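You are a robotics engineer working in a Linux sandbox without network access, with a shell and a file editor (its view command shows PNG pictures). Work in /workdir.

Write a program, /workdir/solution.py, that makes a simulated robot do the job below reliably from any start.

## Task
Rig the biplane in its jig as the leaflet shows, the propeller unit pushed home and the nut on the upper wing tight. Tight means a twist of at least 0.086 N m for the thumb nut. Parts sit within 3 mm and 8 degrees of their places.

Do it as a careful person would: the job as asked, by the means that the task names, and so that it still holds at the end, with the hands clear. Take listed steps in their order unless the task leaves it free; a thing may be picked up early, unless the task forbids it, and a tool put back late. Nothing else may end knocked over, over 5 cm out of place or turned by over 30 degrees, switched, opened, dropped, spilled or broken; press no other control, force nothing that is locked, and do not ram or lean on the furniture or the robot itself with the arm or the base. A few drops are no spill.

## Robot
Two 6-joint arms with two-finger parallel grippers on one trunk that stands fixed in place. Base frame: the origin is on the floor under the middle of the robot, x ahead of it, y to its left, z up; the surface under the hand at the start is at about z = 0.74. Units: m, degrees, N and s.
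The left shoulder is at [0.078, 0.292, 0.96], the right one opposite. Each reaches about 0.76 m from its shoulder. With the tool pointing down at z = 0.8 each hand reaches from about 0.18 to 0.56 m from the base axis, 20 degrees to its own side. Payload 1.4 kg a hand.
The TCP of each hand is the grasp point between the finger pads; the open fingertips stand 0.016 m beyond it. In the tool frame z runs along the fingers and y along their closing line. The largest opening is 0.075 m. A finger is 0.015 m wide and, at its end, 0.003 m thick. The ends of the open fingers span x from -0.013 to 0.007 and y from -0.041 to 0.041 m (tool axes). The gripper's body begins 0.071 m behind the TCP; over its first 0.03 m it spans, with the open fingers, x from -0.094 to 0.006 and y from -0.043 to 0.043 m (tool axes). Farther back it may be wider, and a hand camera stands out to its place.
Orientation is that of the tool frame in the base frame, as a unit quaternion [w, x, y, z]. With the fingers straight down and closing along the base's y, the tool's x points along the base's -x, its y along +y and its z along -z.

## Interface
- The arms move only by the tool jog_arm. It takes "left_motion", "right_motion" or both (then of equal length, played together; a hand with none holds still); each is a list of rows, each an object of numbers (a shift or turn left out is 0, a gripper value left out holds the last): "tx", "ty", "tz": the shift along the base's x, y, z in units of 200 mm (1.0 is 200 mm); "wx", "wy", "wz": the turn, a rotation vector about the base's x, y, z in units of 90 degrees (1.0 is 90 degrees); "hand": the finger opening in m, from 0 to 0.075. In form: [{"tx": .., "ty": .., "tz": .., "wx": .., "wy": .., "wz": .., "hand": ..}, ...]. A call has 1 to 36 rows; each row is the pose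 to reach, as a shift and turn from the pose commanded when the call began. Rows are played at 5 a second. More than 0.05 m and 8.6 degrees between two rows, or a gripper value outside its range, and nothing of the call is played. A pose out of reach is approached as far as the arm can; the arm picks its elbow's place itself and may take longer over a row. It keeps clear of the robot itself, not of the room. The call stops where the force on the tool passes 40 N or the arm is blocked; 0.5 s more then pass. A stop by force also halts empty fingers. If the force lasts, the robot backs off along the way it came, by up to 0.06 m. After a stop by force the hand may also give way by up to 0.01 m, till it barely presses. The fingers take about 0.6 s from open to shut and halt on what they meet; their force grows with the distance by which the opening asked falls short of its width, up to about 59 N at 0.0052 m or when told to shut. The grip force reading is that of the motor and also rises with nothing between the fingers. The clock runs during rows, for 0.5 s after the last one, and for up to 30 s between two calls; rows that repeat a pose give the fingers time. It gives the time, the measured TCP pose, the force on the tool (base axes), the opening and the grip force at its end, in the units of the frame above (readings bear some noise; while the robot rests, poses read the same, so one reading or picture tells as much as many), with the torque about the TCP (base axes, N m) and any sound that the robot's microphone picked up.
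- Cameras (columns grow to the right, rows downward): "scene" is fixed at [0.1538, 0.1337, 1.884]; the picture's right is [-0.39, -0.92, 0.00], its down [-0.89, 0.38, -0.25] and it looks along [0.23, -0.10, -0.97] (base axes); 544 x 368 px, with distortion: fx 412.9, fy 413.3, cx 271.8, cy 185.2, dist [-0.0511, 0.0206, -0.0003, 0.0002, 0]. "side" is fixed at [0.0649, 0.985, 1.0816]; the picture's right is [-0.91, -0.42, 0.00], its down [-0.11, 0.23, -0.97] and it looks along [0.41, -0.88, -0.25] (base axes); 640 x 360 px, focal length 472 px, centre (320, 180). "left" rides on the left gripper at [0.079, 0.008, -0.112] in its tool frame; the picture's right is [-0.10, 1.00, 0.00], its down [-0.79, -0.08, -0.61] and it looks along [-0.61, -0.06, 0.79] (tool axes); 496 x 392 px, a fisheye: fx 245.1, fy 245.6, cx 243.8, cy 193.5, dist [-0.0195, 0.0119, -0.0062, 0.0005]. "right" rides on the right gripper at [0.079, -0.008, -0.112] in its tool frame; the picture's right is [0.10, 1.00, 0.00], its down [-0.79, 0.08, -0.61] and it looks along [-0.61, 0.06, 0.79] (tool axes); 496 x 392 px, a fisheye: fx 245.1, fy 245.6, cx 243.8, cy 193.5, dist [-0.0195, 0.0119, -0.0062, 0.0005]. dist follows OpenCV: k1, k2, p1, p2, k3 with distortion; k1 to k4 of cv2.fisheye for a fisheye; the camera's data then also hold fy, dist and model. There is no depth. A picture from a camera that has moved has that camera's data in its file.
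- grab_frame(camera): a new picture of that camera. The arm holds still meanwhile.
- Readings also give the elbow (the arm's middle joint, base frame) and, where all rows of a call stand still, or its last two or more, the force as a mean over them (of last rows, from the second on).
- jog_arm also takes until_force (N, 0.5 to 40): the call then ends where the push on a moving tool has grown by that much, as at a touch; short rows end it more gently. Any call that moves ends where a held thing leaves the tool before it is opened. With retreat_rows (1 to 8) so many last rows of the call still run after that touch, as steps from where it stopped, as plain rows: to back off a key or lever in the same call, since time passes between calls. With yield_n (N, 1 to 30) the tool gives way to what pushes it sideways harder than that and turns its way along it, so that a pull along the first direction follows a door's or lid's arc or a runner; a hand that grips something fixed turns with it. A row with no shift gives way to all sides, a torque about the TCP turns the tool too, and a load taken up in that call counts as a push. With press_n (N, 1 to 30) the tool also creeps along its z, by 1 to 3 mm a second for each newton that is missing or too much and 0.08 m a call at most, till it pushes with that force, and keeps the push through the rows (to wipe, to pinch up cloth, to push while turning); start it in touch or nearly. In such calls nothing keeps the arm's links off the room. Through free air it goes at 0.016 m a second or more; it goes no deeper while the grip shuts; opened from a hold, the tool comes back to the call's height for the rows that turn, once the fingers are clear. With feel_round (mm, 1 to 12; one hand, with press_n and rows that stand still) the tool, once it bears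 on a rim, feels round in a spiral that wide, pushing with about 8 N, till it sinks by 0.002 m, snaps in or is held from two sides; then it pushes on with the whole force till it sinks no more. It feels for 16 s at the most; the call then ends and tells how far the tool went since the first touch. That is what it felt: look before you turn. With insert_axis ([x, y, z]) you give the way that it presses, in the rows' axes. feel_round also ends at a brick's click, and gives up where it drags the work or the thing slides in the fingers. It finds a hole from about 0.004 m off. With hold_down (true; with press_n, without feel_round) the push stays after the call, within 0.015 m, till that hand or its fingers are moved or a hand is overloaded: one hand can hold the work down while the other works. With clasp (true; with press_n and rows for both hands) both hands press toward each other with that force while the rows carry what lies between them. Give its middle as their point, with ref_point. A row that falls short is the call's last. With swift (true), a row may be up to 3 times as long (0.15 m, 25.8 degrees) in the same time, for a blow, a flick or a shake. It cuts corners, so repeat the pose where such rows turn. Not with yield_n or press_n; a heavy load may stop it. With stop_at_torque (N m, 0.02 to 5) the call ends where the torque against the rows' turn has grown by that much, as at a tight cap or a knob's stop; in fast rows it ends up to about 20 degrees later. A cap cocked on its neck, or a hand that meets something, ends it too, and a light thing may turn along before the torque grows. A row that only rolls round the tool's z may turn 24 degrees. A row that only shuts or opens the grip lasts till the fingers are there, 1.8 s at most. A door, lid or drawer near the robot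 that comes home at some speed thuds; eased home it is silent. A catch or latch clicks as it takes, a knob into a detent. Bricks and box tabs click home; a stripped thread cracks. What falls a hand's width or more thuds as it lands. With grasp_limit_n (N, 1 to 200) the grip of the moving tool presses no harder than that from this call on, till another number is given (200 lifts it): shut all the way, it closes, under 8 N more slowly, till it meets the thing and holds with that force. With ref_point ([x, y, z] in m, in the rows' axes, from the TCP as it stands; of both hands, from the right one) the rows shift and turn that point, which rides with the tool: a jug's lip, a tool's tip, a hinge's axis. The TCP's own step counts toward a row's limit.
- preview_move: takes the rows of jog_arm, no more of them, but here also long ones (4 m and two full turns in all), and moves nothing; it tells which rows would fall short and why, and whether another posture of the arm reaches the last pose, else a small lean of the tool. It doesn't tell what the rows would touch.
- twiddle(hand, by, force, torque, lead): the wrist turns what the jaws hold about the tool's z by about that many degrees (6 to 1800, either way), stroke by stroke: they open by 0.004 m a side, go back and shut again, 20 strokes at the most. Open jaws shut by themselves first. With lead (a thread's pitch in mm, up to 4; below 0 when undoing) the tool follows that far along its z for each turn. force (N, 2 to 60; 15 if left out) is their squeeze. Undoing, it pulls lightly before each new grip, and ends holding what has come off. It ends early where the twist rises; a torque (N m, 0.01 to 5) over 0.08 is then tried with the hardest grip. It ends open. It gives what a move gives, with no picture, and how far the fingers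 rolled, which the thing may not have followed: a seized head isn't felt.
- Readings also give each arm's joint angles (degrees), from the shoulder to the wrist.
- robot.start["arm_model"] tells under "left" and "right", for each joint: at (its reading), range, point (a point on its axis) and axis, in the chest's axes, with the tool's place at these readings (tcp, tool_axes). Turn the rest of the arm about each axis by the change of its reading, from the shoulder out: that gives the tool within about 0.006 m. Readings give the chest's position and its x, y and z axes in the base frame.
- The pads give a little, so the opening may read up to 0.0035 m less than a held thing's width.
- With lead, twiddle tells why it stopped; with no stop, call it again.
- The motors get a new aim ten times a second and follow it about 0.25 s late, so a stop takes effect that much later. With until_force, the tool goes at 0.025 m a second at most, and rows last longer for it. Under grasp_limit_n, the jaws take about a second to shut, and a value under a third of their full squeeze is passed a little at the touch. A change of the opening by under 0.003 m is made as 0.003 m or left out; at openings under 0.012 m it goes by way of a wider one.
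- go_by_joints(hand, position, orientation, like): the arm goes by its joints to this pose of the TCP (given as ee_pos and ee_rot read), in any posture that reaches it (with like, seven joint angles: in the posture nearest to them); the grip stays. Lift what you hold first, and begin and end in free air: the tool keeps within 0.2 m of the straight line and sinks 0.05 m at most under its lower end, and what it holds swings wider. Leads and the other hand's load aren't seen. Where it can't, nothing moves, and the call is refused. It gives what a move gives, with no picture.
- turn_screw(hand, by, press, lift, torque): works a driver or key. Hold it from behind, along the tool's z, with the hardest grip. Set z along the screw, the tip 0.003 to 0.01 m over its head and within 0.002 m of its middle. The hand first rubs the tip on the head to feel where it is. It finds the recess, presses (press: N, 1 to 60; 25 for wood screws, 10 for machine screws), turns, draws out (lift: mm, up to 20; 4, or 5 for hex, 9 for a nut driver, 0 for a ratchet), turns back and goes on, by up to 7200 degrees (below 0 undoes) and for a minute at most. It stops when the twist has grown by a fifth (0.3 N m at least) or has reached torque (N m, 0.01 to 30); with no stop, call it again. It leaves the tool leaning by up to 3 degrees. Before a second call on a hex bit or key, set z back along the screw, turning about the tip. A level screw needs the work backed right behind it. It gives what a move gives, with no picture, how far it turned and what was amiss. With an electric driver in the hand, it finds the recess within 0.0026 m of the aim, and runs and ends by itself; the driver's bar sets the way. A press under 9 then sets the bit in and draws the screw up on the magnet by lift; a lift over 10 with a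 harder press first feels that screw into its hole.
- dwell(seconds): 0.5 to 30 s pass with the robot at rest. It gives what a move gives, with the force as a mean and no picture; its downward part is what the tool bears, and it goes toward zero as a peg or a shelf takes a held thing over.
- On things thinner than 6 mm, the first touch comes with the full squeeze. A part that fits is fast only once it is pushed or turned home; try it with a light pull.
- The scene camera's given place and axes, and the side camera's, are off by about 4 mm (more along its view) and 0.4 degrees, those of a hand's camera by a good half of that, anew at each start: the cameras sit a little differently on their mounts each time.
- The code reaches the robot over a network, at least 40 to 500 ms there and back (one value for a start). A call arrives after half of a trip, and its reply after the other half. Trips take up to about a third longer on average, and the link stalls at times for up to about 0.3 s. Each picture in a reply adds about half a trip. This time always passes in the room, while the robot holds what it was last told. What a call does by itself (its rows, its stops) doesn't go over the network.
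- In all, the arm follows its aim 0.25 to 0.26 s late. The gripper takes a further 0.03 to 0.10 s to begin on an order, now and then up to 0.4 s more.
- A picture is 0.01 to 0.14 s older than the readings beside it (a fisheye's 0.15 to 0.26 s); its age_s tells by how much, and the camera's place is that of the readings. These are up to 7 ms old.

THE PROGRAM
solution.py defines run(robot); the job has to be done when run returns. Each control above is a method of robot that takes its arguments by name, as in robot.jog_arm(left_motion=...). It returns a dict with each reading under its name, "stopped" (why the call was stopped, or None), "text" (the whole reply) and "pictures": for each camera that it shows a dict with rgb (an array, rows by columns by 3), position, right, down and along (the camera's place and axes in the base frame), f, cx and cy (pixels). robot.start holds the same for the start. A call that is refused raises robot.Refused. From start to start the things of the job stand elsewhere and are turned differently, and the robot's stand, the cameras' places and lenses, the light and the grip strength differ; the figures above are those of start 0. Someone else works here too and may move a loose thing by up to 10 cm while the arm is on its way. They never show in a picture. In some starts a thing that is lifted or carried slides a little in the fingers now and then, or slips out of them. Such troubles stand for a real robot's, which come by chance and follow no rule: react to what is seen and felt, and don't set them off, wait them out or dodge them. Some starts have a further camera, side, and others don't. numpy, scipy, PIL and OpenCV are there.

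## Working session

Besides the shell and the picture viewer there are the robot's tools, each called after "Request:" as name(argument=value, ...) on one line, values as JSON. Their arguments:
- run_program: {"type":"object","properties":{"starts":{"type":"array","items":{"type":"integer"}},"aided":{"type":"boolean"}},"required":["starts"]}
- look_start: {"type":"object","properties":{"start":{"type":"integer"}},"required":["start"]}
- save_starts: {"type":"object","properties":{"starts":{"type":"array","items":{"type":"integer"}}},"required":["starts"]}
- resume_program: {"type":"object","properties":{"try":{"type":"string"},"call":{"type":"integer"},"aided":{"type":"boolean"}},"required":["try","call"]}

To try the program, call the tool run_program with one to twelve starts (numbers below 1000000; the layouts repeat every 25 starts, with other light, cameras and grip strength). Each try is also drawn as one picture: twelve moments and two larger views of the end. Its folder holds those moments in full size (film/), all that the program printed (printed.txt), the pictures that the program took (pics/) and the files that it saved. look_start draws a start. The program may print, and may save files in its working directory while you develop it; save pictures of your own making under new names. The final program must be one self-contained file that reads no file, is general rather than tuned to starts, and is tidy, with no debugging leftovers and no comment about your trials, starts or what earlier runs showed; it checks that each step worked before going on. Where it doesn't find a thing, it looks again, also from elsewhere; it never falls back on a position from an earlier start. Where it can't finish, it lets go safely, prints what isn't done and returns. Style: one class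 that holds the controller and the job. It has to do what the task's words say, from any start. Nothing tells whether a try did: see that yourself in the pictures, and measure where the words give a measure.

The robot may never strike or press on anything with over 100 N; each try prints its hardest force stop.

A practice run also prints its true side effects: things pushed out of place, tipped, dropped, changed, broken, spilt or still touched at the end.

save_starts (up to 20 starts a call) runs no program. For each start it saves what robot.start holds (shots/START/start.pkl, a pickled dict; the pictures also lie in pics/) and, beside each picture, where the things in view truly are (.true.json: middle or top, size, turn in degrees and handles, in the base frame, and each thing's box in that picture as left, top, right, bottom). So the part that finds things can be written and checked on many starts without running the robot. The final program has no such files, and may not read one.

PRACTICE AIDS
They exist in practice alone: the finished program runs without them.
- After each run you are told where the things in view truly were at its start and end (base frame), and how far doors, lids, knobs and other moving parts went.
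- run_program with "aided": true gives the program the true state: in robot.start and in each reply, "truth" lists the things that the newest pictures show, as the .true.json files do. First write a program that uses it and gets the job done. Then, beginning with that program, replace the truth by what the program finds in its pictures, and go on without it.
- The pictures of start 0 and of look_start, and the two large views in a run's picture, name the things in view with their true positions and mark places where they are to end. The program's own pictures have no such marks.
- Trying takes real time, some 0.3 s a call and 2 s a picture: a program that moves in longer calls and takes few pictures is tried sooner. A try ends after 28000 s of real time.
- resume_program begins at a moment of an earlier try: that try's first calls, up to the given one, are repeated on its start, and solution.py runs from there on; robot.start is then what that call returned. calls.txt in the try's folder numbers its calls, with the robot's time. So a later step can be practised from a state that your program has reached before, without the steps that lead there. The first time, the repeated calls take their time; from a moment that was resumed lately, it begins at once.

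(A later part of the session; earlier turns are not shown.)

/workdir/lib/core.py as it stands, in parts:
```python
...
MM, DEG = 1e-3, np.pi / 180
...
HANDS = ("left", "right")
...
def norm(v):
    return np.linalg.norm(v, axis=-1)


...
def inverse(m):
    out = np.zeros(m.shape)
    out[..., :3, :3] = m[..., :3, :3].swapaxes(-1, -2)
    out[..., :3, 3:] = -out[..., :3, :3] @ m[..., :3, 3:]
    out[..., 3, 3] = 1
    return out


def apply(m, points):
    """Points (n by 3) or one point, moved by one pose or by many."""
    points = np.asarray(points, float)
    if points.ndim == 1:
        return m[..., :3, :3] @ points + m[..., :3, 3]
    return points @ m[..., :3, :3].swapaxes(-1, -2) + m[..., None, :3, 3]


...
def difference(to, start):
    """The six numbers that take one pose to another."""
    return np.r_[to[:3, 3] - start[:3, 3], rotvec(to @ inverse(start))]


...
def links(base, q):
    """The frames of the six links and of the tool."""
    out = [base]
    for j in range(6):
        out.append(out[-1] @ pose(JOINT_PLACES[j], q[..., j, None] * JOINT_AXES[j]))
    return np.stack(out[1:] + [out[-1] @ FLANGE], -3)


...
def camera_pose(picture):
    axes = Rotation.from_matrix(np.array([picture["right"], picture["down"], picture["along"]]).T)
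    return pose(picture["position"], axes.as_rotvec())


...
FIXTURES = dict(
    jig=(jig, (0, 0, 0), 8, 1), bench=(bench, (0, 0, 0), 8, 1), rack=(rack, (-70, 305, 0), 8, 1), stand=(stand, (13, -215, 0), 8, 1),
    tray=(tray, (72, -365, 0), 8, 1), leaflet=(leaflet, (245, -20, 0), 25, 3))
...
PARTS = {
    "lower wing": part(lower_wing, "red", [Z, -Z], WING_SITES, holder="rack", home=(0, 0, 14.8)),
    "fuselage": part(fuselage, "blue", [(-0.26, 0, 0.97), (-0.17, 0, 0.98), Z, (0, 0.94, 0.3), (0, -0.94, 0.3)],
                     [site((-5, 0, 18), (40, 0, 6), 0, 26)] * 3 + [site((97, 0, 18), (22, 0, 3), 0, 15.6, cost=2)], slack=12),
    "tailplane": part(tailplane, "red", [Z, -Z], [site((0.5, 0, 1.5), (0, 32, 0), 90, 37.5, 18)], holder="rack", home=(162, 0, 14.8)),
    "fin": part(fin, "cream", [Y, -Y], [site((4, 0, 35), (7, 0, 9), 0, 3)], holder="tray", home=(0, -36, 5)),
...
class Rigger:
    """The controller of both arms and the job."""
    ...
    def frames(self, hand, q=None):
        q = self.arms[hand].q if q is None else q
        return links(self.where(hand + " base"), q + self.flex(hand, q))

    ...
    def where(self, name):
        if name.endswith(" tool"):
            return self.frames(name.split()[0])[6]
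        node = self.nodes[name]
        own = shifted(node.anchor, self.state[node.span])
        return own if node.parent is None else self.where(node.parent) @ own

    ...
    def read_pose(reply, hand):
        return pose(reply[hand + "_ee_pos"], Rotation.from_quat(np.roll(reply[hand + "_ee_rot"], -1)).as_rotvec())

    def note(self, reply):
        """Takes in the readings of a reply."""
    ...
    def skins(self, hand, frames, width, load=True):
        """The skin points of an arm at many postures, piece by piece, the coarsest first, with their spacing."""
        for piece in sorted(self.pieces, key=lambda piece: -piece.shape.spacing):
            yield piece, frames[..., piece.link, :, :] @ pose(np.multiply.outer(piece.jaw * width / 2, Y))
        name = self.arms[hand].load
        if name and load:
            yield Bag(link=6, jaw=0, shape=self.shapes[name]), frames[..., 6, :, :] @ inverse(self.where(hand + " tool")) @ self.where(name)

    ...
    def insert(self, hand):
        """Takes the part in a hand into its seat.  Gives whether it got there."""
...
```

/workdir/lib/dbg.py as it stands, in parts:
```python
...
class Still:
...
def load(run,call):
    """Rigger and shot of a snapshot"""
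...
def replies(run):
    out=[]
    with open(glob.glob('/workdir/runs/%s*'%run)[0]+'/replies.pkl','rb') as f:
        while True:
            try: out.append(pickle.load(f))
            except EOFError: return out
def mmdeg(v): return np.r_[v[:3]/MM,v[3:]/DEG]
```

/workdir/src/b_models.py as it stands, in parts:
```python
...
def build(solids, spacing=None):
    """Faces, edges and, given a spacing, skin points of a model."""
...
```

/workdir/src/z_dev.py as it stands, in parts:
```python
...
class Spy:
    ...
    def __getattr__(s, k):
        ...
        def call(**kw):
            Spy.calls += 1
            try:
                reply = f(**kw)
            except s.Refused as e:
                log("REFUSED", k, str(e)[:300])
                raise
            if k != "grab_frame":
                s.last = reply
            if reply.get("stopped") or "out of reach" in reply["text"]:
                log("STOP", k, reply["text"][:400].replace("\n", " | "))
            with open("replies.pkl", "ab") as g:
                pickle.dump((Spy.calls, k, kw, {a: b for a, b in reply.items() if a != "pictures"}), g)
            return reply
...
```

```bash
cd /workdir; cat tools/sn.py; cat lib/dbg.py; ls runs/022_start9 runs/022_start9/film; ls runs/022_start9/snaps | tr '\n' ' '; cat tools/lg.sh
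```

```text
"""sn.py run cols scale call[:name[:half_mm]]... -> v/a.png ; 'all' for every snapshot; suffix ! = no dots"""
import sys; sys.path.insert(0,'/workdir/lib')
from dbg import *
import os; os.path.exists('/workdir/v/a.png') and os.remove('/workdir/v/a.png')
run,cols,scale=sys.argv[1],int(sys.argv[2]),float(sys.argv[3]); items=sys.argv[4:]
if items==['all']: items=list(map(str,snaps(run)))
ims=[]
for it in items:
    dots=not it.endswith('!'); a=it.rstrip('!').split(':'); r,shot=load(run,a[0])
    if len(a)==1: ims.append(draw(r,shot,scale,text='%s %s'%(a[0],shot.camera),dots=dots))
    else:
        nm=a[1].replace('_',' '); off=np.array(eval(a[3]))*MM if len(a)>3 else None
        p=apply(r.where(nm),off) if off is not None else r.where(nm)[:3,3] if nm.endswith('tool') else r.middle(nm)
        ims.append(around(r,shot,p,float(a[2])*MM if len(a)>2 else .05,int(400*scale),text='%s %s'%(a[0],shot.camera),dots=dots))
cv2.imwrite('/workdir/v/a.png',tile(ims,cols))
import sys,pickle,time,glob; sys.path.insert(0,'/workdir/lib'); sys.path.insert(0,'/workdir/tools')
from core import *
np.set_printoptions(precision=2,suppress=True,linewidth=170)
def tile(ims,cols):
    H=max(i.shape[0] for i in ims); W=max(i.shape[1] for i in ims)
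    ims=[cv2.copyMakeBorder(i,0,H-i.shape[0]+2,0,W-i.shape[1]+2,0) for i in ims]
    while len(ims)%cols: ims.append(np.zeros_like(ims[0]))
    return np.vstack([np.hstack(ims[r:r+cols]) for r in range(0,len(ims),cols)])
def draw(r,shot,scale=1.5,box=None,names=None,gamma=.8,text='',dots=True):
    im=shot.image[...,::-1]; x0,y0,x1,y1=box or (0,0,im.shape[1],im.shape[0])
    im=cv2.copyMakeBorder(im,400,400,400,400,0)[y0+400:y1+400,x0+400:x1+400]
    im=np.clip((np.maximum(im,0)/max(np.percentile(im,99.5),1))**gamma*255,0,255).astype(np.uint8); im=cv2.resize(im,None,fx=scale,fy=scale,interpolation=cv2.INTER_CUBIC)
    if dots:
        e=r.edges_of(shot.camera,names or r.present,max(1,5/scale))
        for u in (e.pixel-[x0,y0]+.5)*scale-.5:
            if 1<=u[0]<im.shape[1]-1 and 0<=u[1]<im.shape[0]-1: im[int(round(u[1])),int(round(u[0]))]=(255,255,0); im[int(round(u[1])),int(round(u[0]))-1]=(90,0,90)
    if shot.camera in HANDS: im=im[::-1,::-1].copy()
    cv2.putText(im,text,(3,14),0,0.5,(255,0,255),1); return im
def around(r,shot,point,half=.04,size=400,**kw):
    P=apply(inverse(r.where(shot.camera)),point); u=np.clip(np.round(project(shot.lens,P)).astype(int),-100,650); h=int(np.clip(half/norm(P)*shot.lens.focal[0],8,240))
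    return draw(r,shot,size/(2*h),(u[0]-h,u[1]-h,u[0]+h,u[1]+h),**kw)
class Still:
    def __init__(s,i): s.start=pickle.load(open(f'/workdir/shots/{i}/start.pkl','rb'))
    def grab_frame(s,camera): return s.start
def ypr(m):
    return Rotation.from_matrix(m[:3,:3]).as_euler('ZYX',degrees=True)

def load(run,call):
    """Rigger and shot of a snapshot"""
    run=glob.glob('/workdir/runs/%s*'%run)[0]
    if not hasattr(load,'r'): load.r=Rigger(Still(0))
    r=Rigger.__new__(Rigger); vars(r).update(vars(load.r))
    mem,shot=pickle.load(open(f'{run}/snaps/{int(call):04d}.pkl','rb')); vars(r).update(mem); r.covariance=r.covariance.astype(float); shot.image=shot.image.astype(np.float32)
    import os
    for n in filter(None,os.environ.get('RE','').replace('_',' ').split(',')):
        if n in r.present:
            for _ in range(2): r.loosen(n,six(1,1.5)); r.fit(shot,[n],0)
            if os.environ.get('SAY') and n in shot.seen: print(call,n,'%.0f %.2f'%(shot.seen[n].count,shot.seen[n].fit))
    return r,shot
def mark_of(run,call):
    run=glob.glob('/workdir/runs/%s*'%run)[0]
    r=Rigger(Still(0)); vars(r).update(pickle.load(open(f'{run}/marks/{int(call):04d}.pkl','rb'))); return r
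def snaps(run): return sorted(int(f[-8:-4]) for f in glob.glob('/workdir/runs/%s*/snaps/*.pkl'%run))
def replies(run):
    out=[]
    with open(glob.glob('/workdir/runs/%s*'%run)[0]+'/replies.pkl','rb') as f:
        while True:
            try: out.append(pickle.load(f))
            except EOFError: return out
def mmdeg(v): return np.r_[v[:3]/MM,v[3:]/DEG]
runs/022_start9:
calls.txt
film
film.png
log.txt
marks
pics
printed.txt
replies.pkl
snaps
solution.py
start.pkl

runs/022_start9/film:
00_325s.png
01_344s.png
02_362s.png
03_387s.png
04_409s.png
05_438s.png
06_465s.png
07_491s.png
08_517s.png
09_548s.png
10_579s.png
11_591s.png
0214.pkl 0217.pkl 0219.pkl 0221.pkl 0222.pkl 0224.pkl 0225.pkl 0227.pkl 0228.pkl 0230.pkl 0231.pkl 0233.pkl 0234.pkl 0236.pkl 0237.pkl 0239.pkl 0240.pkl 0242.pkl 0243.pkl 0246.pkl 0247.pkl 0250.pkl 0251.pkl 0254.pkl 0255.pkl 0258.pkl 0259.pkl 0261.pkl 0262.pkl 0264.pkl 0265.pkl 0267.pkl 0268.pkl 0270.pkl 0271.pkl 0273.pkl 0274.pkl 0276.pkl 0277.pkl 0279.pkl 0280.pkl 0282.pkl 0283.pkl 0285.pkl 0286.pkl 0288.pkl 0289.pkl 0291.pkl 0292.pkl 0294.pkl 0295.pkl #!/bin/bash
# lg.sh run [from] [to] : log without looks and nudges
f=$(ls -d /workdir/runs/$1* | head -1)/log.txt
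awk -v a=${2:-0} -v b=${3:-999999} '{ if (match($0,/^\[[0-9]+\]/)) n=substr($0,2,RLENGTH-2)+0; if (n>=a && n<=b) print }' $f | grep -v -e "${V:-look \|nudge\|swing lead}" | cut -c1-${W:-180}
```

```bash
cd /workdir; cat > /tmp/d.py <<'E'
import sys; sys.path.insert(0,'/workdir/lib')
from dbg import *
for call in (225,231,240):
    r,shot=load('022',call)
    out=[]
    L=list(r.skins('left',r.frames('left'),np.array(0.)));R=list(r.skins('right',r.frames('right'),np.array(r.arms['right'].width)))
    for i,(a,pa) in enumerate(L):
        A=apply(pa,a.shape.skin)
        for j,(b,pb) in enumerate(R):
            B=apply(pb,b.shape.skin); d,k=cKDTree(B).query(A); m=d.argmin()
            out.append((d[m]/MM,i,j,apply(inverse(pa),A[m])/MM,apply(inverse(pb),B[k[m]])/MM))
    out.sort(key=lambda o:o[0]); print(call,r.arms['left'].q/DEG,r.arms['right'].q/DEG)
    for o in out[:5]: print('  %.0f'%o[0],*o[1:])
E
python3 /tmp/d.py; python3 - <<'E'
import cv2
im=cv2.imread('/workdir/runs/022_start9/film/02_362s.png'); print(im.shape)
cv2.imwrite('/workdir/v/a.png',cv2.resize(im,None,fx=1.5,fy=1.5,interpolation=cv2.INTER_CUBIC))
E
```

```text
225 [-58.89  36.21  42.41 -55.9   26.5   65.32] [ 28.92  66.25 -58.53  54.6  -15.7   26.31]
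  50 6 8 [  7.  43. -57.] [ 102.   19. -123.]
  62 5 8 [  8.  27. -56.] [ 102.   19. -123.]
  67 10 8 [  7.   14.5 -28. ] [ 102.   19. -123.]
  72 6 7 [ -3.63  43.   -57.  ] [  80.   10. -133.]
  76 12 8 [-18.5   5.   -0. ] [ 102.  -19. -123.]
231 [-58.88  36.21  42.39 -55.9   26.5   65.32] [ 28.93  68.98 -62.41  57.21 -15.66  26.28]
  46 6 8 [  7.  43. -57.] [ 102.   19. -123.]
  58 5 8 [  1.62  21.91 -44.37] [ 102.   19. -123.]
  62 10 8 [  7.   14.5 -28. ] [ 102.   19. -123.]
  68 6 7 [ -3.63  43.   -57.  ] [  80.   10. -133.]
  71 12 8 [-18.5   5.   -0. ] [ 102.  -19. -123.]
240 [-58.9   36.11  42.2  -59.6   27.11  65.78] [ 27.18  73.06 -68.09  60.55 -11.7   26.29]
  50 10 8 [  7.    12.76 -22.4 ] [ 102.   19. -123.]
  51 5 8 [  8.    18.41 -36.75] [ 102.   19. -123.]
  51 6 8 [  7.  43. -57.] [ 102.   19. -123.]
  53 12 8 [-18.5   5.   -0. ] [ 102.    -13.15 -123.  ]
  58 11 8 [-15.56  -0.     3.76] [ 102.    -13.15 -123.  ]
(400, 640, 3)
```

View /workdir/v/a.png

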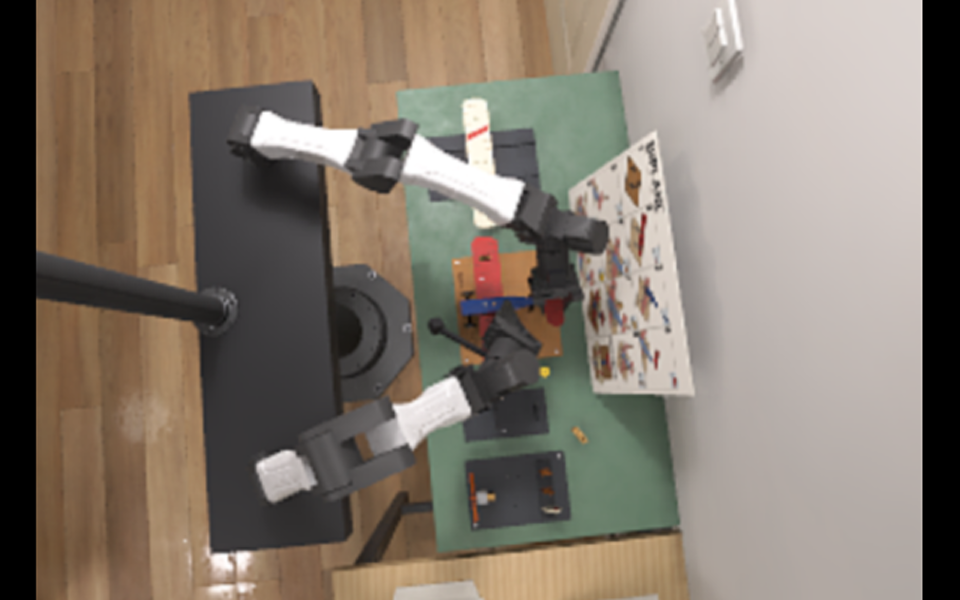

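```bash
cd /workdir; sed -n '205,250p' runs/022_start9/calls.txt | cut -c1-60 | paste - - - ; python3 - <<'E'
import cv2,glob,numpy as np
fs=sorted(glob.glob('/workdir/runs/022_start9/film/*.png'))[3:7]
ims=[cv2.resize(cv2.imread(f)[60:330,100:500],None,fx=1.6,fy=1.6,interpolation=cv2.INTER_CUBIC) for f in fs]
cv2.imwrite('/workdir/v/a.png',np.vstack([np.hstack(ims[:2]),np.hstack(ims[2:])]))
E
```

```text
205 413.5 s jog_arm	206 414.5 s jog_arm	207 415.5 s jog_arm
208 416.5 s jog_arm	209 416.6 s grab_frame	210 419.4 s jog_arm
211 421.6 s jog_arm	212 421.7 s grab_frame	213 427.9 s jog_arm
214 427.9 s grab_frame	215 438.3 s jog_arm	216 440.3 s jog_arm
217 440.4 s grab_frame	218 442.8 s jog_arm	219 443.1 s grab_frame
220 445.2 s jog_arm	221 445.3 s grab_frame	222 445.7 s grab_frame
223 448.1 s jog_arm	224 448.2 s grab_frame	225 448.6 s grab_frame
226 450.4 s jog_arm	227 450.7 s grab_frame	228 451.1 s grab_frame
229 453.0 s jog_arm	230 453.1 s grab_frame	231 453.5 s grab_frame
232 458.4 s jog_arm	233 458.6 s grab_frame	234 459.7 s grab_frame
235 464.9 s jog_arm	236 465.1 s grab_frame	237 465.8 s grab_frame
238 471.1 s jog_arm	239 471.2 s grab_frame	240 471.7 s grab_frame
241 476.7 s jog_arm	242 476.8 s grab_frame	243 477.4 s grab_frame
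244 483.4 s jog_arm	245 484.2 s go_by_joints	246 484.3 s grab_frame
247 484.8 s grab_frame	248 490.9 s jog_arm	249 491.7 s go_by_joints
250 491.8 s grab_frame		
```

View /workdir/v/a.png

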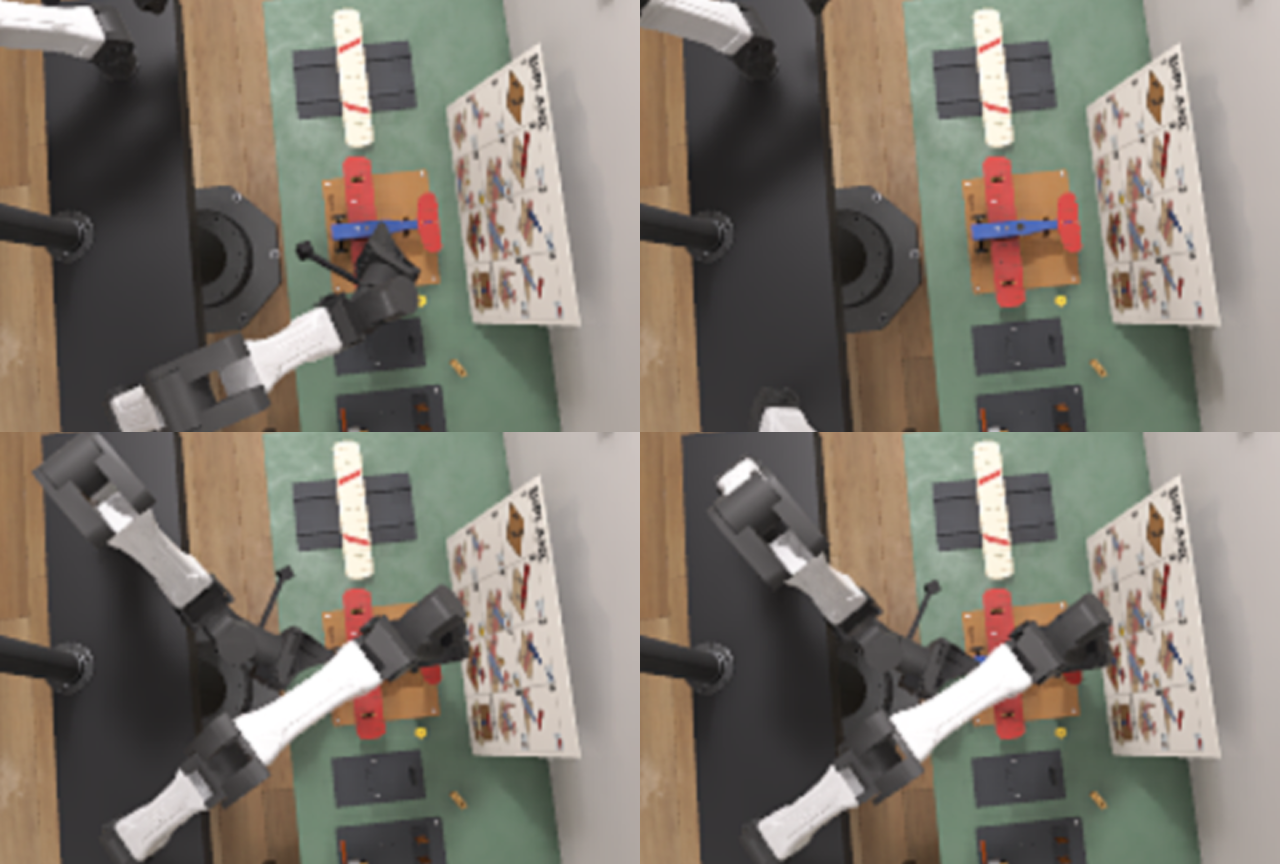

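```bash
cd /workdir; cat > /tmp/d.py <<'E'
import sys; sys.path.insert(0,'/workdir/lib')
from dbg import *
for n,k,kw,rep in replies('022'):
    if k!='grab_frame' and 218<=n<=249:
        print(n,k,[a for a in kw if 'motion' in a],len(kw.get('left_motion',kw.get('right_motion',[]))),'L',np.array(rep['left_joint angles'])[[0,1,3,4,5,6]],np.array(rep['left_wrist_force']),'R',np.array(rep['right_joint angles'])[[0,1,3,4,5,6]],np.array(rep['right_wrist_force']),rep['stopped'])
    if n in (232,244): print(rep['text'][:500])
E
python3 /tmp/d.py; V=nudge tools/lg.sh 022 212 247
```

```text
218 jog_arm ['left_motion'] 7 L [ 58.9  34.2 132.6 -53.8 116.5 -65.3] [-0.3 -0.1  0.8] R [ 29.   64.8  31.5  55.8 104.7  25.4] [ 0.  -0.4  1.1] None
220 jog_arm ['left_motion'] 6 L [ 58.9  36.2 132.4 -55.9 116.5 -65.3] [-0.8  0.4 -0.2] R [ 29.   64.8  31.5  55.8 104.7  25.4] [-0.2  0.7  0.5] None
223 jog_arm ['right_motion'] 7 L [ 58.9  36.2 132.4 -55.9 116.5 -65.3] [-0.1  0.1  1.3] R [ 28.9  66.3  31.5  54.6 105.7  26.3] [-1.2 -1.   0.7] None
226 jog_arm ['right_motion'] 5 L [ 58.9  36.2 132.4 -55.9 116.5 -65.3] [-0.9  0.7  0.8] R [ 28.9  68.1  28.3  56.2 105.7  26.3] [-0.8  0.1  0.9] None
229 jog_arm ['right_motion'] 5 L [ 58.9  36.2 132.4 -55.9 116.5 -65.3] [ 0.1  0.  -0.1] R [ 28.9  69.   27.6  57.2 105.7  26.3] [-5.  -2.1 -0.9] None
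232 jog_arm ['right_motion'] 17 L [ 58.9  36.2 132.3 -58.  116.7 -65.4] [0.2 1.2 0.5] R [ 30.1  72.2  24.1  59.7 110.1  25.9] [-5.4 -2.6  8.5] None
clock: 458.4
left_ee_pos: [0.3968, -0.0439, 0.8561]
left_ee_rot: [0.542, 0.646, 0.49, 0.221]
left_wrist_force: [0.2, 1.2, 0.5]
left_torque: [0.01, 0.03, -0.02]
left_gripper_width: 0.0
left_finger_force: 29.9
left_joint angles: [58.9, 36.2, 0.0, 132.3, -58.0, 116.7, -65.4]
left_elbow: [0.1511, 0.1489, 1.1727]
right_ee_pos: [0.5829, -0.0425, 0.8411]
right_ee_rot: [0.261, 0.001, 0.964, -0.055]
right_wrist_force: [-5.4, -2.6, 8.5]
right_torque: [0.08, -0.16, -0.03]
right_gripper_width: 0.0024
right_
235 jog_arm ['right_motion'] 19 L [ 58.9  36.2 132.3 -59.3 117.  -65.7] [-0.5  1.3  0.8] R [ 27.9  73.   21.8  60.6 104.2  26.3] [ 5.7  3.2 12.8] None
238 jog_arm ['right_motion'] 20 L [ 58.9  36.1 132.2 -59.6 117.1 -65.8] [-0.1  0.2  2.2] R [ 27.2  73.1  21.9  60.5 101.7  26.3] [ 4.9  1.7 11.6] None
241 jog_arm ['right_motion'] 20 L [ 58.9  36.1 132.1 -59.9 117.2 -65.9] [0.2 0.5 1.5] R [ 27.2  71.3  25.1  58.4 101.6  26.2] [ 6.9  2.6 12.1] None
244 jog_arm ['right_motion'] 21 L [ 58.8  36.  132.  -60.2 117.4 -66.2] [0.1 0.3 0.7] R [ 27.   73.8  22.2  60.1 101.2  26.4] [6.9 3.6 0.9] stopped in row 21 (right hand): the arm was blocked; the commanded pose is now the measured one
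clock: 483.4
left_ee_pos: [0.4005, -0.0461, 0.8672]
left_ee_rot: [0.558, 0.633, 0.486, 0.227]
left_wrist_force: [0.1, 0.3, 0.7]
left_torque: [0.06, 0.03, 0.0]
left_gripper_width: 0.0
left_finger_force: 29.8
left_joint angles: [58.8, 36.0, 0.0, 132.0, -60.2, 117.4, -66.2]
left_elbow: [0.1511, 0.1501, 1.174]
right_ee_pos: [0.5874, -0.0463, 0.8314]
right_ee_rot: [0.227, 0.016, 0.974, 0.008]
right_wrist_force: [6.9, 3.6, 0.9]
right_torque: [-0.01, 0.02, -0.02]
right_gripper_width: 0.0024
right_finge
245 go_by_joints [] 0 L [ 58.8  36.  132.  -60.2 117.4 -66.2] [0.5 0.4 0.7] R [ 26.9  73.1  22.4  58.1 101.1  26.5] [1.1 0.6 2.4] None
248 jog_arm ['right_motion'] 22 L [ 58.8  36.  132.  -62.5 118.2 -66.4] [ 0.4 -0.2  0.6] R [ 27.7  73.7  23.4  58.6 103.5  26.4] [6.5 4.8 0.4] stopped in row 22 (right hand): the arm was blocked; the commanded pose is now the measured one
249 go_by_joints [] 0 L [ 58.8  36.  132.  -62.5 118.2 -66.4] [0.6 0.2 0.8] R [ 27.6  73.1  23.4  57.2 103.5  26.4] [0.3 0.2 1.9] None
[214] look right q 0.67 jig 63/0.76 tai 53/0.65 fus 34/0.67 pyl 16/0.76 nut 31/0.37
[214] guard 287 [1.43 1.43 1.49] [2.84 2.77 2.22]
[217] look left q 0.62 jig 99/0.62 LW 81/0.51 tai 20/0.66 fus 207/0.61 pyl 10/0.68 fin 3/0.31
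[218] settle left True [ 0.69 -1.4   0.56 -0.28 -0.21 -0.15] in 1
[219] look left q 0.62 jig 108/0.64 LW 66/0.50 tai 20/0.66 fus 199/0.61 pyl 10/0.76 fin 3/0.25
[220] settle left True [ 0.64 -0.23  0.24 -0.07 -0.07 -0.06] in 1
[220] guarding at [-44.7    2.22  28.  ] lean [-33.83 -56.26   0.  ] [-0.64  0.23 -0.24  0.07  0.07  0.06]
[220] MARK ready fin clock 445.2
[221] look left q 0.61 jig 111/0.65 LW 57/0.52 tai 20/0.63 fus 201/0.55 pyl 9/0.73 fin 4/0.19
[222] look right q 0.70 jig 65/0.78 tai 53/0.69 fus 38/0.69 pyl 16/0.72 nut 31/0.40
[222]     miss 5.18 gaps [-0.72  4.29 34.45 -0.72  4.56 34.68] rot [ 0.94 -1.08  1.3 ] doubt 1.41
[224] look left q 0.61 jig 111/0.64 LW 57/0.51 tai 20/0.69 fus 202/0.57 pyl 9/0.78
[225] look right q 0.67 jig 65/0.69 tai 51/0.75 fus 40/0.70 pyl 16/0.68 nut 31/0.35
[225]     miss 1.68 gaps [ 2.96  2.66 22.58  2.96  2.64 22.85] rot [ 0.66 -1.32 -0.09] doubt 1.41
[227] look left q 0.61 jig 110/0.65 LW 57/0.50 tai 19/0.67 fus 202/0.57 pyl 9/0.77
[228] look right q 0.68 jig 60/0.73 tai 52/0.77 fus 43/0.65 pyl 16/0.70 nut 30/0.39 fin 4/0.49
[228]     miss 1.66 gaps [ 2.48  2.21 19.32  2.48  2.19 19.49] rot [ 0.44 -0.82 -0.12] doubt 1.42
[230] look left q 0.61 jig 109/0.64 LW 57/0.49 tai 20/0.67 fus 202/0.57 pyl 9/0.78 fin 3/0.30
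[231] refit tailplane 0.16 -> 0.85 [-3.17  0.11 -4.79 -0.13 -1.57  0.11]
[231] refit fuselage 0.08 -> 0.40 [-3.07 -1.35 -3.13 -3.28  1.04 -0.09]
[231] refit pylon 0.15 -> 0.49 [-1.32 -0.84  0.09  0.3  -0.21  1.19]
[231] refit nut 0.04 -> 0.60 [-6.51  2.12 -4.41 14.27 14.84 -3.43]
[231] look right q 0.13 jig 60/0.12 LW 5/0.01 tai 47/0.85 fus 64/0.40 pyl 14/0.49 nut 20/0.60 fin 6/0.28
[231]     miss 1.74 gaps [ 2.41  1.76 19.34  2.41  1.75 19.57] rot [ 3.5  -1.1  -0.04] doubt 3.57
[233] refit fuselage 0.16 -> 0.51 [2.44 0.86 9.04 3.67 3.45 0.24]
[233] look left q 0.57 jig 104/0.66 LW 69/0.32 pyl 10/0.54 tai 10/0.01 fus 217/0.51
[234] refit fuselage 0.08 -> 0.55 [-4.42 -2.   -2.96 -0.73  1.17 -0.13]
[234] refit pylon 0.19 -> 0.52 [-2.49 -1.45  0.18  0.4   0.58  0.5 ]
[234] look right q 0.14 jig 57/0.15 LW 10/0.02 fus 71/0.55 pyl 14/0.52 tai 45/0.72 fin 5/0.25 nut 28/0.43
[234]     miss 1.94 gaps [ 0.24 -1.19  9.51  0.17 -1.39 10.79] rot [-3.97 -6.1  -1.17] doubt 1.61
[236] refit fuselage 0.15 -> 0.52 [4.71 1.9  6.87 1.47 1.38 0.52]
[236] look left q 0.35 jig 104/0.61 LW 56/0.41 fus 213/0.52 pyl 8/0.12 tai 7/0.01
[237] refit tailplane 0.01 -> 0.80 [4.6  0.77 3.73 1.03 2.38 0.1 ]
[237] refit nut 0.14 -> 0.68 [ 5.95 -2.02  1.86  1.05 -1.94 -0.31]
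[237] look right q 0.62 jig 60/0.77 LW 4/0.84 fus 77/0.47 pyl 16/0.48 tai 41/0.80 fin 4/0.09 nut 26/0.68
[237]     miss 3.13 gaps [ 2.18 -1.73  8.71  2.1  -2.01 10.04] rot [ 0.39 -6.35 -1.29] doubt 1.45
[239] look left q 0.52 jig 108/0.60 LW 61/0.38 fus 211/0.44 tai 10/0.57
[240] look right q 0.69 jig 64/0.72 fus 59/0.62 pyl 14/0.64 tai 47/0.80 fin 4/0.59 nut 27/0.68
[240]     miss 3.23 gaps [ 2.51 -1.47  8.22  2.45 -1.61  9.39] rot [ 2.45 -5.64 -0.54] doubt 1.41
[242] refit fuselage 0.24 -> 0.52 [-0.06 -0.03  1.73  0.08  1.61  0.24]
[242] look left q 0.43 jig 111/0.60 LW 62/0.45 fus 204/0.52 pyl 3/0.01 tai 9/0.35
[243] look right q 0.73 jig 65/0.73 fus 61/0.72 pyl 14/0.63 tai 48/0.80 fin 5/0.49 nut 27/0.68
[243]     miss 3.29 gaps [ 2.52 -1.4   8.83  2.42 -1.57 10.35] rot [ 2.82 -7.31 -0.62] doubt 1.40
[244] STOP jog_arm clock: 483.4 | left_ee_pos: [0.4005, -0.0461, 0.8672] | left_ee_rot: [0.558, 0.633, 0.486, 0.227] | left_wrist_force: [0.1, 0.3, 0.7] | left_torque: [0.06, 0.03,
[246] look left q 0.55 jig 110/0.60 LW 62/0.42 tai 9/0.39 fus 205/0.51
[247] refit fuselage 0.10 -> 0.52 [ 1.56  0.59  0.8  -2.67  0.51  0.09]
[247] refit pylon 0.22 -> 0.67 [ 3.54  3.15 -2.58  3.75 -5.17 -2.48]
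[247] refit nut 0.22 -> 0.57 [ 1.16  2.5  -1.15  1.    0.41 -1.35]
[247] look right q 0.41 jig 64/0.47 tai 49/0.73 fus 62/0.52 pyl 11/0.67 fin 3/0.56 nut 27/0.57
[247]     miss 5.49 gaps [ 4.97 -0.54  6.69  4.85 -0.69  8.39] rot [ 6.33 -8.16 -0.29] doubt 1.56
```

```bash
cd /workdir; python3 tools/sn.py 022 2 1.4 '224!' '227!' '230!' '233!'; cat > /tmp/d.py <<'E'
import sys; sys.path.insert(0,'/workdir/lib')
from dbg import *
for call in (225,228,231,234):
    r,shot=load('022',call); a=r.arms['right']
    print(call,'cmd',a.command/DEG,'q',a.q/DEG)
    out=[]
    for i,(p,pl) in enumerate(r.skins('right',r.frames('right'),np.array(a.width),False)):
        A=apply(pl,p.shape.skin)
        for n in r.present:
            if n in('fin','bench'):continue
            sh=build([s for s in (PARTS[n].model() if n in PARTS else FIXTURES[n][0]())],4) if not hasattr(load,n) else getattr(load,n); setattr(load,n,sh)
            d,k=cKDTree(apply(r.where(n),sh.skin)).query(A); m=d.argmin(); out.append((d[m]/MM,i,n,p.shape.skin[m]/MM,sh.skin[k[m]]/MM))
    out.sort(key=lambda o:o[0])
    for o in out[:5]: print('  %.0f'%o[0],*o[1:])
E
python3 /tmp/d.py
```

```text
225 cmd [ 28.82  67.14 -58.86  55.21 -15.63  26.28] q [ 28.92  66.25 -58.53  54.6  -15.7   26.31]
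  36 11 tailplane [ 7. -3. 16.] [ 2.89 -0.98  3.  ]
  36 12 tailplane [ 7.  0. 16.] [2.38 2.95 3.  ]
  36 11 fuselage [ 7. -3. 16.] [130.    -0.75  28.2 ]
  37 12 fuselage [ 7.  0. 16.] [130.    -0.75  28.2 ]
  48 9 fuselage [7. 0. 0.] [104.    -0.75  28.2 ]
228 cmd [ 28.85  67.68 -59.57  55.55 -15.59  26.23] q [ 28.94  68.05 -61.72  56.2  -15.68  26.3 ]
  33 11 tailplane [ 7. -3. 16.] [ 2.89 -0.98  3.  ]
  33 12 tailplane [ 7.  0. 16.] [2.38 2.95 3.  ]
  33 11 fuselage [ 7. -3. 16.] [130.    -0.75  28.2 ]
  34 12 fuselage [ 7.  0. 16.] [130.    -0.75  28.2 ]
  45 9 fuselage [7. 0. 0.] [104.    -0.75  28.2 ]
231 cmd [ 28.9   68.14 -60.69  55.84 -15.61  26.19] q [ 28.93  68.98 -62.41  57.21 -15.66  26.28]
  33 11 fuselage [ 7. -3. 16.] [130.    -0.75  28.2 ]
  34 12 fuselage [ 7.  0. 16.] [130.    -0.75  28.2 ]
  37 11 tailplane [ 7. -3. 16.] [ 8.18 -4.11  3.  ]
  38 12 tailplane [ 7.  0. 16.] [8.19 0.4  3.  ]
  45 9 fuselage [7. 0. 0.] [104.    -0.75  28.2 ]
234 cmd [ 29.83  76.59 -62.78  66.15 -18.31  25.78] q [ 30.08  72.19 -65.9   59.72 -20.12  25.89]
  25 11 fuselage [ 7.  0. 16.] [104.    -0.75  28.2 ]
  25 12 fuselage [ 7.  0. 16.] [104.    -0.75  28.2 ]
  29 8 fuselage [  88.     -7.31 -105.  ] [-14.43   0.84  63.  ]
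  31 12 tailplane [ 7.  3. 16.] [0.09 6.87 3.  ]
  31 11 tailplane [ 7.  0. 16.] [-0.16 -0.98  3.  ]
```

View /workdir/v/a.png

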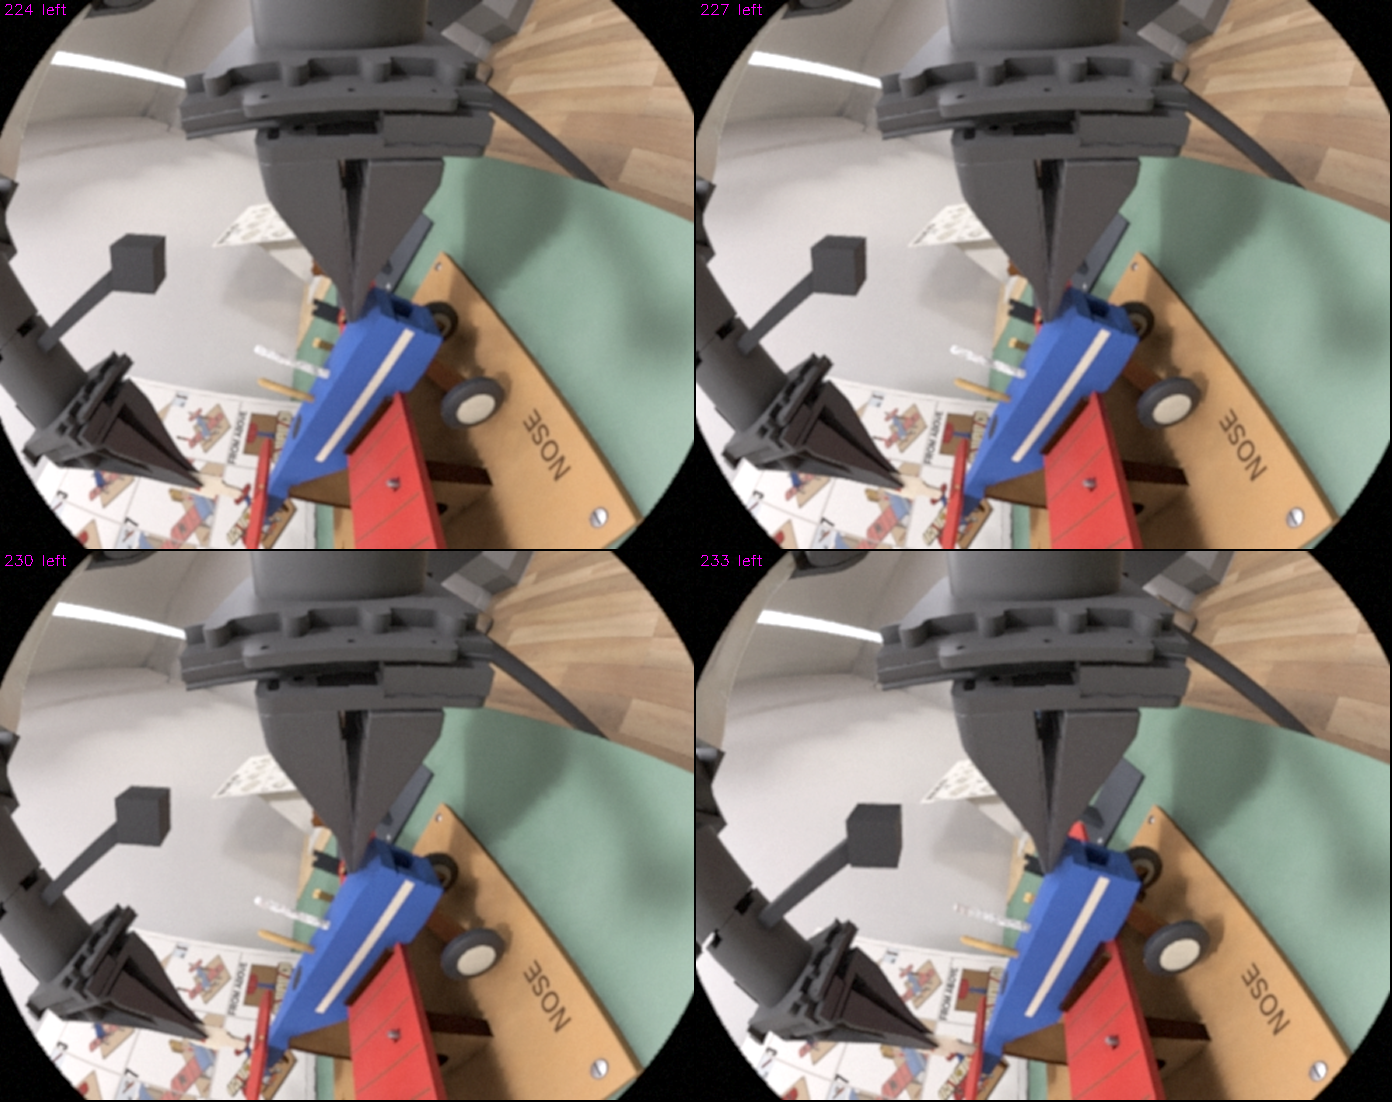

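```bash
cd /workdir; ls runs/022_start9/pics | head -30 | tr '\n' ' '; cat > /tmp/d.py <<'E'
import sys,json; sys.path.insert(0,'/workdir/lib')
from dbg import *
reps={n:(k,kw,rep) for n,k,kw,rep in replies('022')}
print(reps[231][2].keys(), reps[231][2]['text'][:600])
r=Rigger(Still(9)); st=Still(9).start
mount=inverse(Rigger.read_pose(st,'right'))@camera_pose(st['pictures']['right'])
fs=sorted(glob.glob('/workdir/runs/022_start9/pics/*right.json'))
print(fs[:12])
print(open(fs[3]).read()[:600])
E
python3 /tmp/d.py; python3 -c "
import pickle
s=pickle.load(open('/workdir/shots/9/start.pkl','rb'))['arm_model']['right']; print(s['range'],s['at'])"
```

```text
252_right.json 252_right.png 254_right.json 254_right.png 258_left.json 258_left.png 260_left.json 260_left.png 262_left.json 262_left.png 263_right.json 263_right.png 265_left.json 265_left.png 266_right.json 266_right.png 268_left.json 268_left.png 269_right.json 269_right.png 271_left.json 271_left.png 272_right.json 272_right.png 274_left.json 274_left.png 275_right.json 275_right.png 278_left.json 278_left.png dict_keys(['stopped', 'text', 'taken']) taken
['/workdir/runs/022_start9/pics/252_right.json', '/workdir/runs/022_start9/pics/254_right.json', '/workdir/runs/022_start9/pics/263_right.json', '/workdir/runs/022_start9/pics/266_right.json', '/workdir/runs/022_start9/pics/269_right.json', '/workdir/runs/022_start9/pics/272_right.json', '/workdir/runs/022_start9/pics/275_right.json', '/workdir/runs/022_start9/pics/279_right.json', '/workdir/runs/022_start9/pics/282_right.json', '/workdir/runs/022_start9/pics/285_right.json', '/workdir/runs/022_start9/pics/289_right.json', '/workdir/runs/022_start9/pics/294_right.json']
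{"position": [0.462, -0.0418, 0.9174], "right": [-0.0593, 0.9965, -0.0589], "down": [0.3527, 0.0761, 0.9326], "along": [0.9338, 0.0346, -0.356], "f": 245.1, "cx": 243.8, "cy": 193.5, "fy": 245.6, "dist": [-0.0195, 0.0119, -0.0062, 0.0005], "model": "fisheye", "age_s": 0.181}
[[-148.0, 173.0], [-88.0, 118.0], [0.0, 0.0], [2.0, 175.0], [-88.0, 88.0], [2.0, 178.0], [-118.0, 118.0]] [-43.29, 5.65, 0.0, 99.31, 75.53, 89.7, -42.31]
```

```bash
cd /workdir; cat > /tmp/d.py <<'E'
import sys,json; sys.path.insert(0,'/workdir/lib')
from dbg import *
run=sys.argv[1]; folder=glob.glob('/workdir/runs/%s*'%run)[0]
st=pickle.load(open(folder+'/start.pkl','rb'))
mount={h:inverse(Rigger.read_pose(st,h))@camera_pose(st['pictures'][h]) for h in HANDS}
fs=iter(sorted(glob.glob(folder+'/pics/*.json'),key=lambda f:int(f.split('/')[-1].split('_')[0])))
last=None
for n,k,kw,rep in replies(run):
    if k!='grab_frame': last=rep; continue
    f=next(fs); h=kw['camera']
    while h not in f: f=next(fs)
    if h in HANDS and last:
        d=mmdeg(difference(camera_pose(json.load(open(f)))@inverse(mount[h]),Rigger.read_pose(last,h)))
        if norm(d[:3])>float(sys.argv[2]): print(n,h,d,'j3 %.0f'%(last[h+'_joint angles'][3]-90))
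E
python3 /tmp/d.py 022 0.4 | head -20; echo; python3 /tmp/d.py 021 0.4 | head -20;echo; python3 /tmp/d.py 020 0.4 | head -20
```

```text
214 right [ -45.44 -393.84  -77.76    2.25    3.35   -1.28] j3 -59
217 left [ 0.68 -0.22  0.22  0.08 -0.02  0.04] j3 43
219 left [ 0.7  -0.47  0.58  0.03  0.03  0.12] j3 43
221 left [ 0.91 -0.15  0.34  0.05  0.03  0.13] j3 42
222 right [ 0.45  0.08 -0.31  0.12  0.03 -0.03] j3 -58
224 left [ 0.91 -0.16  0.28  0.03  0.02  0.13] j3 42
227 left [ 0.91 -0.27  0.21  0.02  0.01  0.13] j3 42
228 right [ 0.04  0.03 -0.89  0.02  0.15 -0.07] j3 -62
230 left [ 0.92 -0.17  0.35  0.01  0.    0.13] j3 42
231 right [ 4.44  2.28  8.63  0.82 -1.43 -0.15] j3 -62
233 left [ 0.75 -0.35  0.28  0.03 -0.13  0.12] j3 42
234 right [ 3.87  1.81  4.97  0.59 -0.76 -0.07] j3 -66
236 left [ 0.67 -0.14  0.14 -0.02 -0.04  0.08] j3 42
237 right [ 1.22  0.21  1.16  0.33 -0.34 -0.07] j3 -68
239 left [ 0.94 -0.    0.29  0.11 -0.06  0.03] j3 42
240 right [ 2.12  0.39  2.39  0.36 -0.41 -0.1 ] j3 -68
242 left [ 0.78 -0.18  0.41  0.1  -0.01  0.11] j3 42
243 right [-0.45 -0.3  -1.64 -0.    0.23 -0.1 ] j3 -65
246 left [ 0.86 -0.47 -0.08  0.04  0.02  0.09] j3 42
247 right [ 2.95  1.47  2.54  0.27 -0.36 -0.03] j3 -68

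155 left [-23.1  314.41 -69.99   5.2    1.53   0.21] j3 -45
157 right [ 0.12  1.06 -0.54  0.11  0.04  0.05] j3 16
169 left [-0.03 -0.79  0.41  0.03 -0.03  0.13] j3 -45
170 right [ 0.08  1.21 -0.3   0.09  0.09  0.01] j3 18
172 left [ 2.   -1.38  2.88 -0.18 -0.38  0.04] j3 -43
173 right [ 0.07  1.27 -0.28  0.11  0.09  0.03] j3 18
175 left [ 0.22 -0.48  0.34  0.03 -0.02  0.05] j3 -43
176 right [ 0.08  1.22 -0.26  0.13  0.08  0.04] j3 18
178 left [ 0.11 -0.73  0.26  0.05  0.02  0.09] j3 -43
179 right [ 0.08  1.27 -0.24  0.09  0.21  0.09] j3 18
186 left [ 0.1  -0.72 -0.02  0.05 -0.06  0.08] j3 -43
187 right [-0.04  1.14 -0.04  0.09  0.12  0.05] j3 18
192 left [-0.06 -0.68 -0.03  0.09 -0.04  0.07] j3 -39
193 right [-0.07  1.34 -0.49  0.18  0.14  0.05] j3 17
198 right [ 0.89  0.63  0.28  0.03  0.12 -0.  ] j3 14
214 right [-0.3  -0.48 -1.36 -0.14  0.22 -0.04] j3 -57
216 left [ 0.03 -0.35  0.21  0.11 -0.02  0.02] j3 -16
217 right [ 0.69 -0.38  0.01  0.07  0.12 -0.07] j3 -57
236 right [ 0.64  0.07  0.14  0.13  0.06 -0.1 ] j3 -57
239 right [ 0.51 -0.15 -0.23  0.09  0.1  -0.09] j3 -53

91 right [-32.68 181.38  60.9   23.38 -62.14  56.61] j3 -6
93 right [  4.1  -87.32 -10.99   6.96  13.67  42.  ] j3 30
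95 right [-1.78 -0.25 15.84  0.51  0.47  0.04] j3 31
97 right [-1.81  0.05 15.2   0.03 -0.03 -0.33] j3 31
100 right [  1.02   1.44 -25.01   0.13  -0.07   0.02] j3 30
102 right [ -72.9  -211.33  -16.28    7.52    5.47 -102.64] j3 -45
104 left [ 0.24 -0.45  0.34  0.04 -0.04  0.09] j3 2
107 left [ 0.25 -0.54  0.28  0.08  0.02  0.05] j3 2
110 left [ 0.25 -0.64  0.32  0.07 -0.01  0.05] j3 2
113 left [ 0.16 -0.72  0.11  0.05 -0.04  0.06] j3 2
116 left [ 0.17 -0.72  0.15  0.09 -0.04  0.1 ] j3 2
119 left [ 0.16 -0.72  0.17  0.08 -0.    0.02] j3 2
122 left [ 0.16 -0.72  0.11  0.08 -0.03  0.02] j3 2
125 left [ 0.16 -0.62  0.13  0.08 -0.04  0.02] j3 2
132 left [ 0.15 -0.71  0.41  0.07  0.05 -0.02] j3 1
135 left [ 0.15 -0.71  0.33  0.07  0.03 -0.02] j3 1
139 left [ 0.04 -0.71  0.37  0.06  0.01 -0.02] j3 1
140 right [-0.18  0.29 -0.37  0.02  0.06 -0.11] j3 -47
143 left [-0.02  0.49 -0.08  0.1  -0.06  0.03] j3 -28
147 left [-0.13 -0.4   0.09  0.03  0.02  0.06] j3 -32
```

```bash
cd /workdir; ls runs | tr '\n' ' '; cat > /tmp/d.py <<'E'
import sys,json; sys.path.insert(0,'/workdir/lib')
from dbg import *
run=sys.argv[1]; folder=glob.glob('/workdir/runs/%s*'%run)[0]
st=pickle.load(open(folder+'/start.pkl','rb'))
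mount={h:inverse(Rigger.read_pose(st,h))@camera_pose(st['pictures'][h]) for h in HANDS}
fs=sorted(glob.glob(folder+'/pics/*.json'),key=lambda f:int(f.split('/')[-1].split('_')[0]))
R=replies(run); G=[x for x in R if x[1]=='grab_frame']; print(len(fs),len(G),[f.split('/')[-1] for f in fs[:8]])
fs=iter(fs[-len(G):]); last=None; D={h:[] for h in HANDS}
r=Rigger(Still(int(folder.split('start')[-1])%25))
for n,k,kw,rep in R:
    if k!='grab_frame': last=rep; continue
    f=next(fs); h=kw['camera']; assert h in f
    if h in HANDS and last:
        r.note(last); T=links(r.arms[h].base,r.arms[h].q)[6]
        D[h].append(np.r_[n,mmdeg(difference(inverse(T)@camera_pose(json.load(open(f))),mount[h])),mmdeg(difference(inverse(Rigger.read_pose(last,h))@camera_pose(json.load(open(f))),mount[h]))[:3]])
for h in HANDS:
    d=np.array(D[h]); m=np.median(d,0); print(h,len(d),'median',m[1:],'mad',1.48*np.median(abs(d-m),0)[1:]); print(d[norm((d-m)[:,1:4])>.6][:8])
E
python3 /tmp/d.py 018;  python3 /tmp/d.py 021
```

```text
002_start1 004_start16 005_start1 006_start19 006_start3 007_start16 008_start16 009_start36 010_start0 010_start9 011_start0 011_start9 012_start9 013_start9 014_start9 015_start9 016_start9 017_start9 018_start9 019_start9 020_start9 021_start9 022_start9 20 19 ['074_right.json', '076_left.json', '079_left.json', '080_right.json', '082_left.json', '083_right.json', '085_left.json', '086_right.json']
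left 10 median [-0.   -0.22  0.06 -0.05  0.06 -0.    0.07 -0.24  0.17] mad [0.24 0.24 0.14 0.04 0.02 0.03 0.11 0.08 0.25]
[]
right 9 median [-0.06  0.33  0.81 -0.04  0.11  0.08  0.01  0.11  0.81] mad [0.03 0.06 0.07 0.01 0.01 0.01 0.15 0.18 0.11]
[]
47 46 ['187_left.json', '190_left.json', '192_right.json', '205_left.json', '206_right.json', '208_left.json', '209_right.json', '211_left.json']
left 20 median [ 0.26 -0.2   0.25 -0.02 -0.05  0.03  0.18 -0.24  0.24] mad [0.18 0.18 0.12 0.05 0.04 0.01 0.3  0.2  0.15]
[[155.    -0.92  -0.1    0.29  -0.1    0.09   0.03  -0.77  -0.32   0.4 ]
 [169.    -0.87  -0.15   0.27  -0.08   0.05  -0.01  -0.85  -0.24   0.37]
 [172.    -2.6    2.18  -0.11  -0.31  -0.15   0.33  -2.57   2.3   -0.01]
 [175.    -0.6    0.03   0.1   -0.09   0.04   0.02  -0.58   0.16   0.19]
 [178.    -0.69  -0.09   0.34  -0.08   0.06  -0.04  -0.71  -0.05   0.39]
 [186.    -0.48  -0.07   0.46  -0.09   0.05   0.03  -0.49  -0.05   0.52]
 [192.    -0.45  -0.18   0.46  -0.08   0.06   0.02  -0.54  -0.18   0.45]]
right 26 median [-0.27  0.12  0.27 -0.04  0.06  0.08 -0.18  0.09  0.27] mad [0.69 0.28 0.36 0.03 0.05 0.05 0.74 0.31 0.38]
[[157.     0.34   0.27   0.89  -0.01   0.12   0.07   0.33   0.08   0.91]
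 [170.     0.47   0.35   0.79  -0.05   0.11   0.08   0.49   0.46   0.87]
 [173.     0.43   0.35   0.82  -0.07   0.14   0.08   0.49   0.46   0.87]
 [176.     0.46   0.45   0.83  -0.02   0.11   0.09   0.43   0.42   0.81]
 [179.     0.47   0.47   0.82  -0.02   0.14   0.11   0.32   0.73   0.71]
 [187.     0.6    0.52   0.62  -0.02   0.1    0.07   0.48   0.61   0.55]
 [193.     0.46   0.32   0.84  -0.01   0.18   0.1    0.49   0.29   0.9 ]
 [198.    -0.87  -0.46   0.71  -0.07   0.07   0.11  -0.81  -0.5    0.69]]
```

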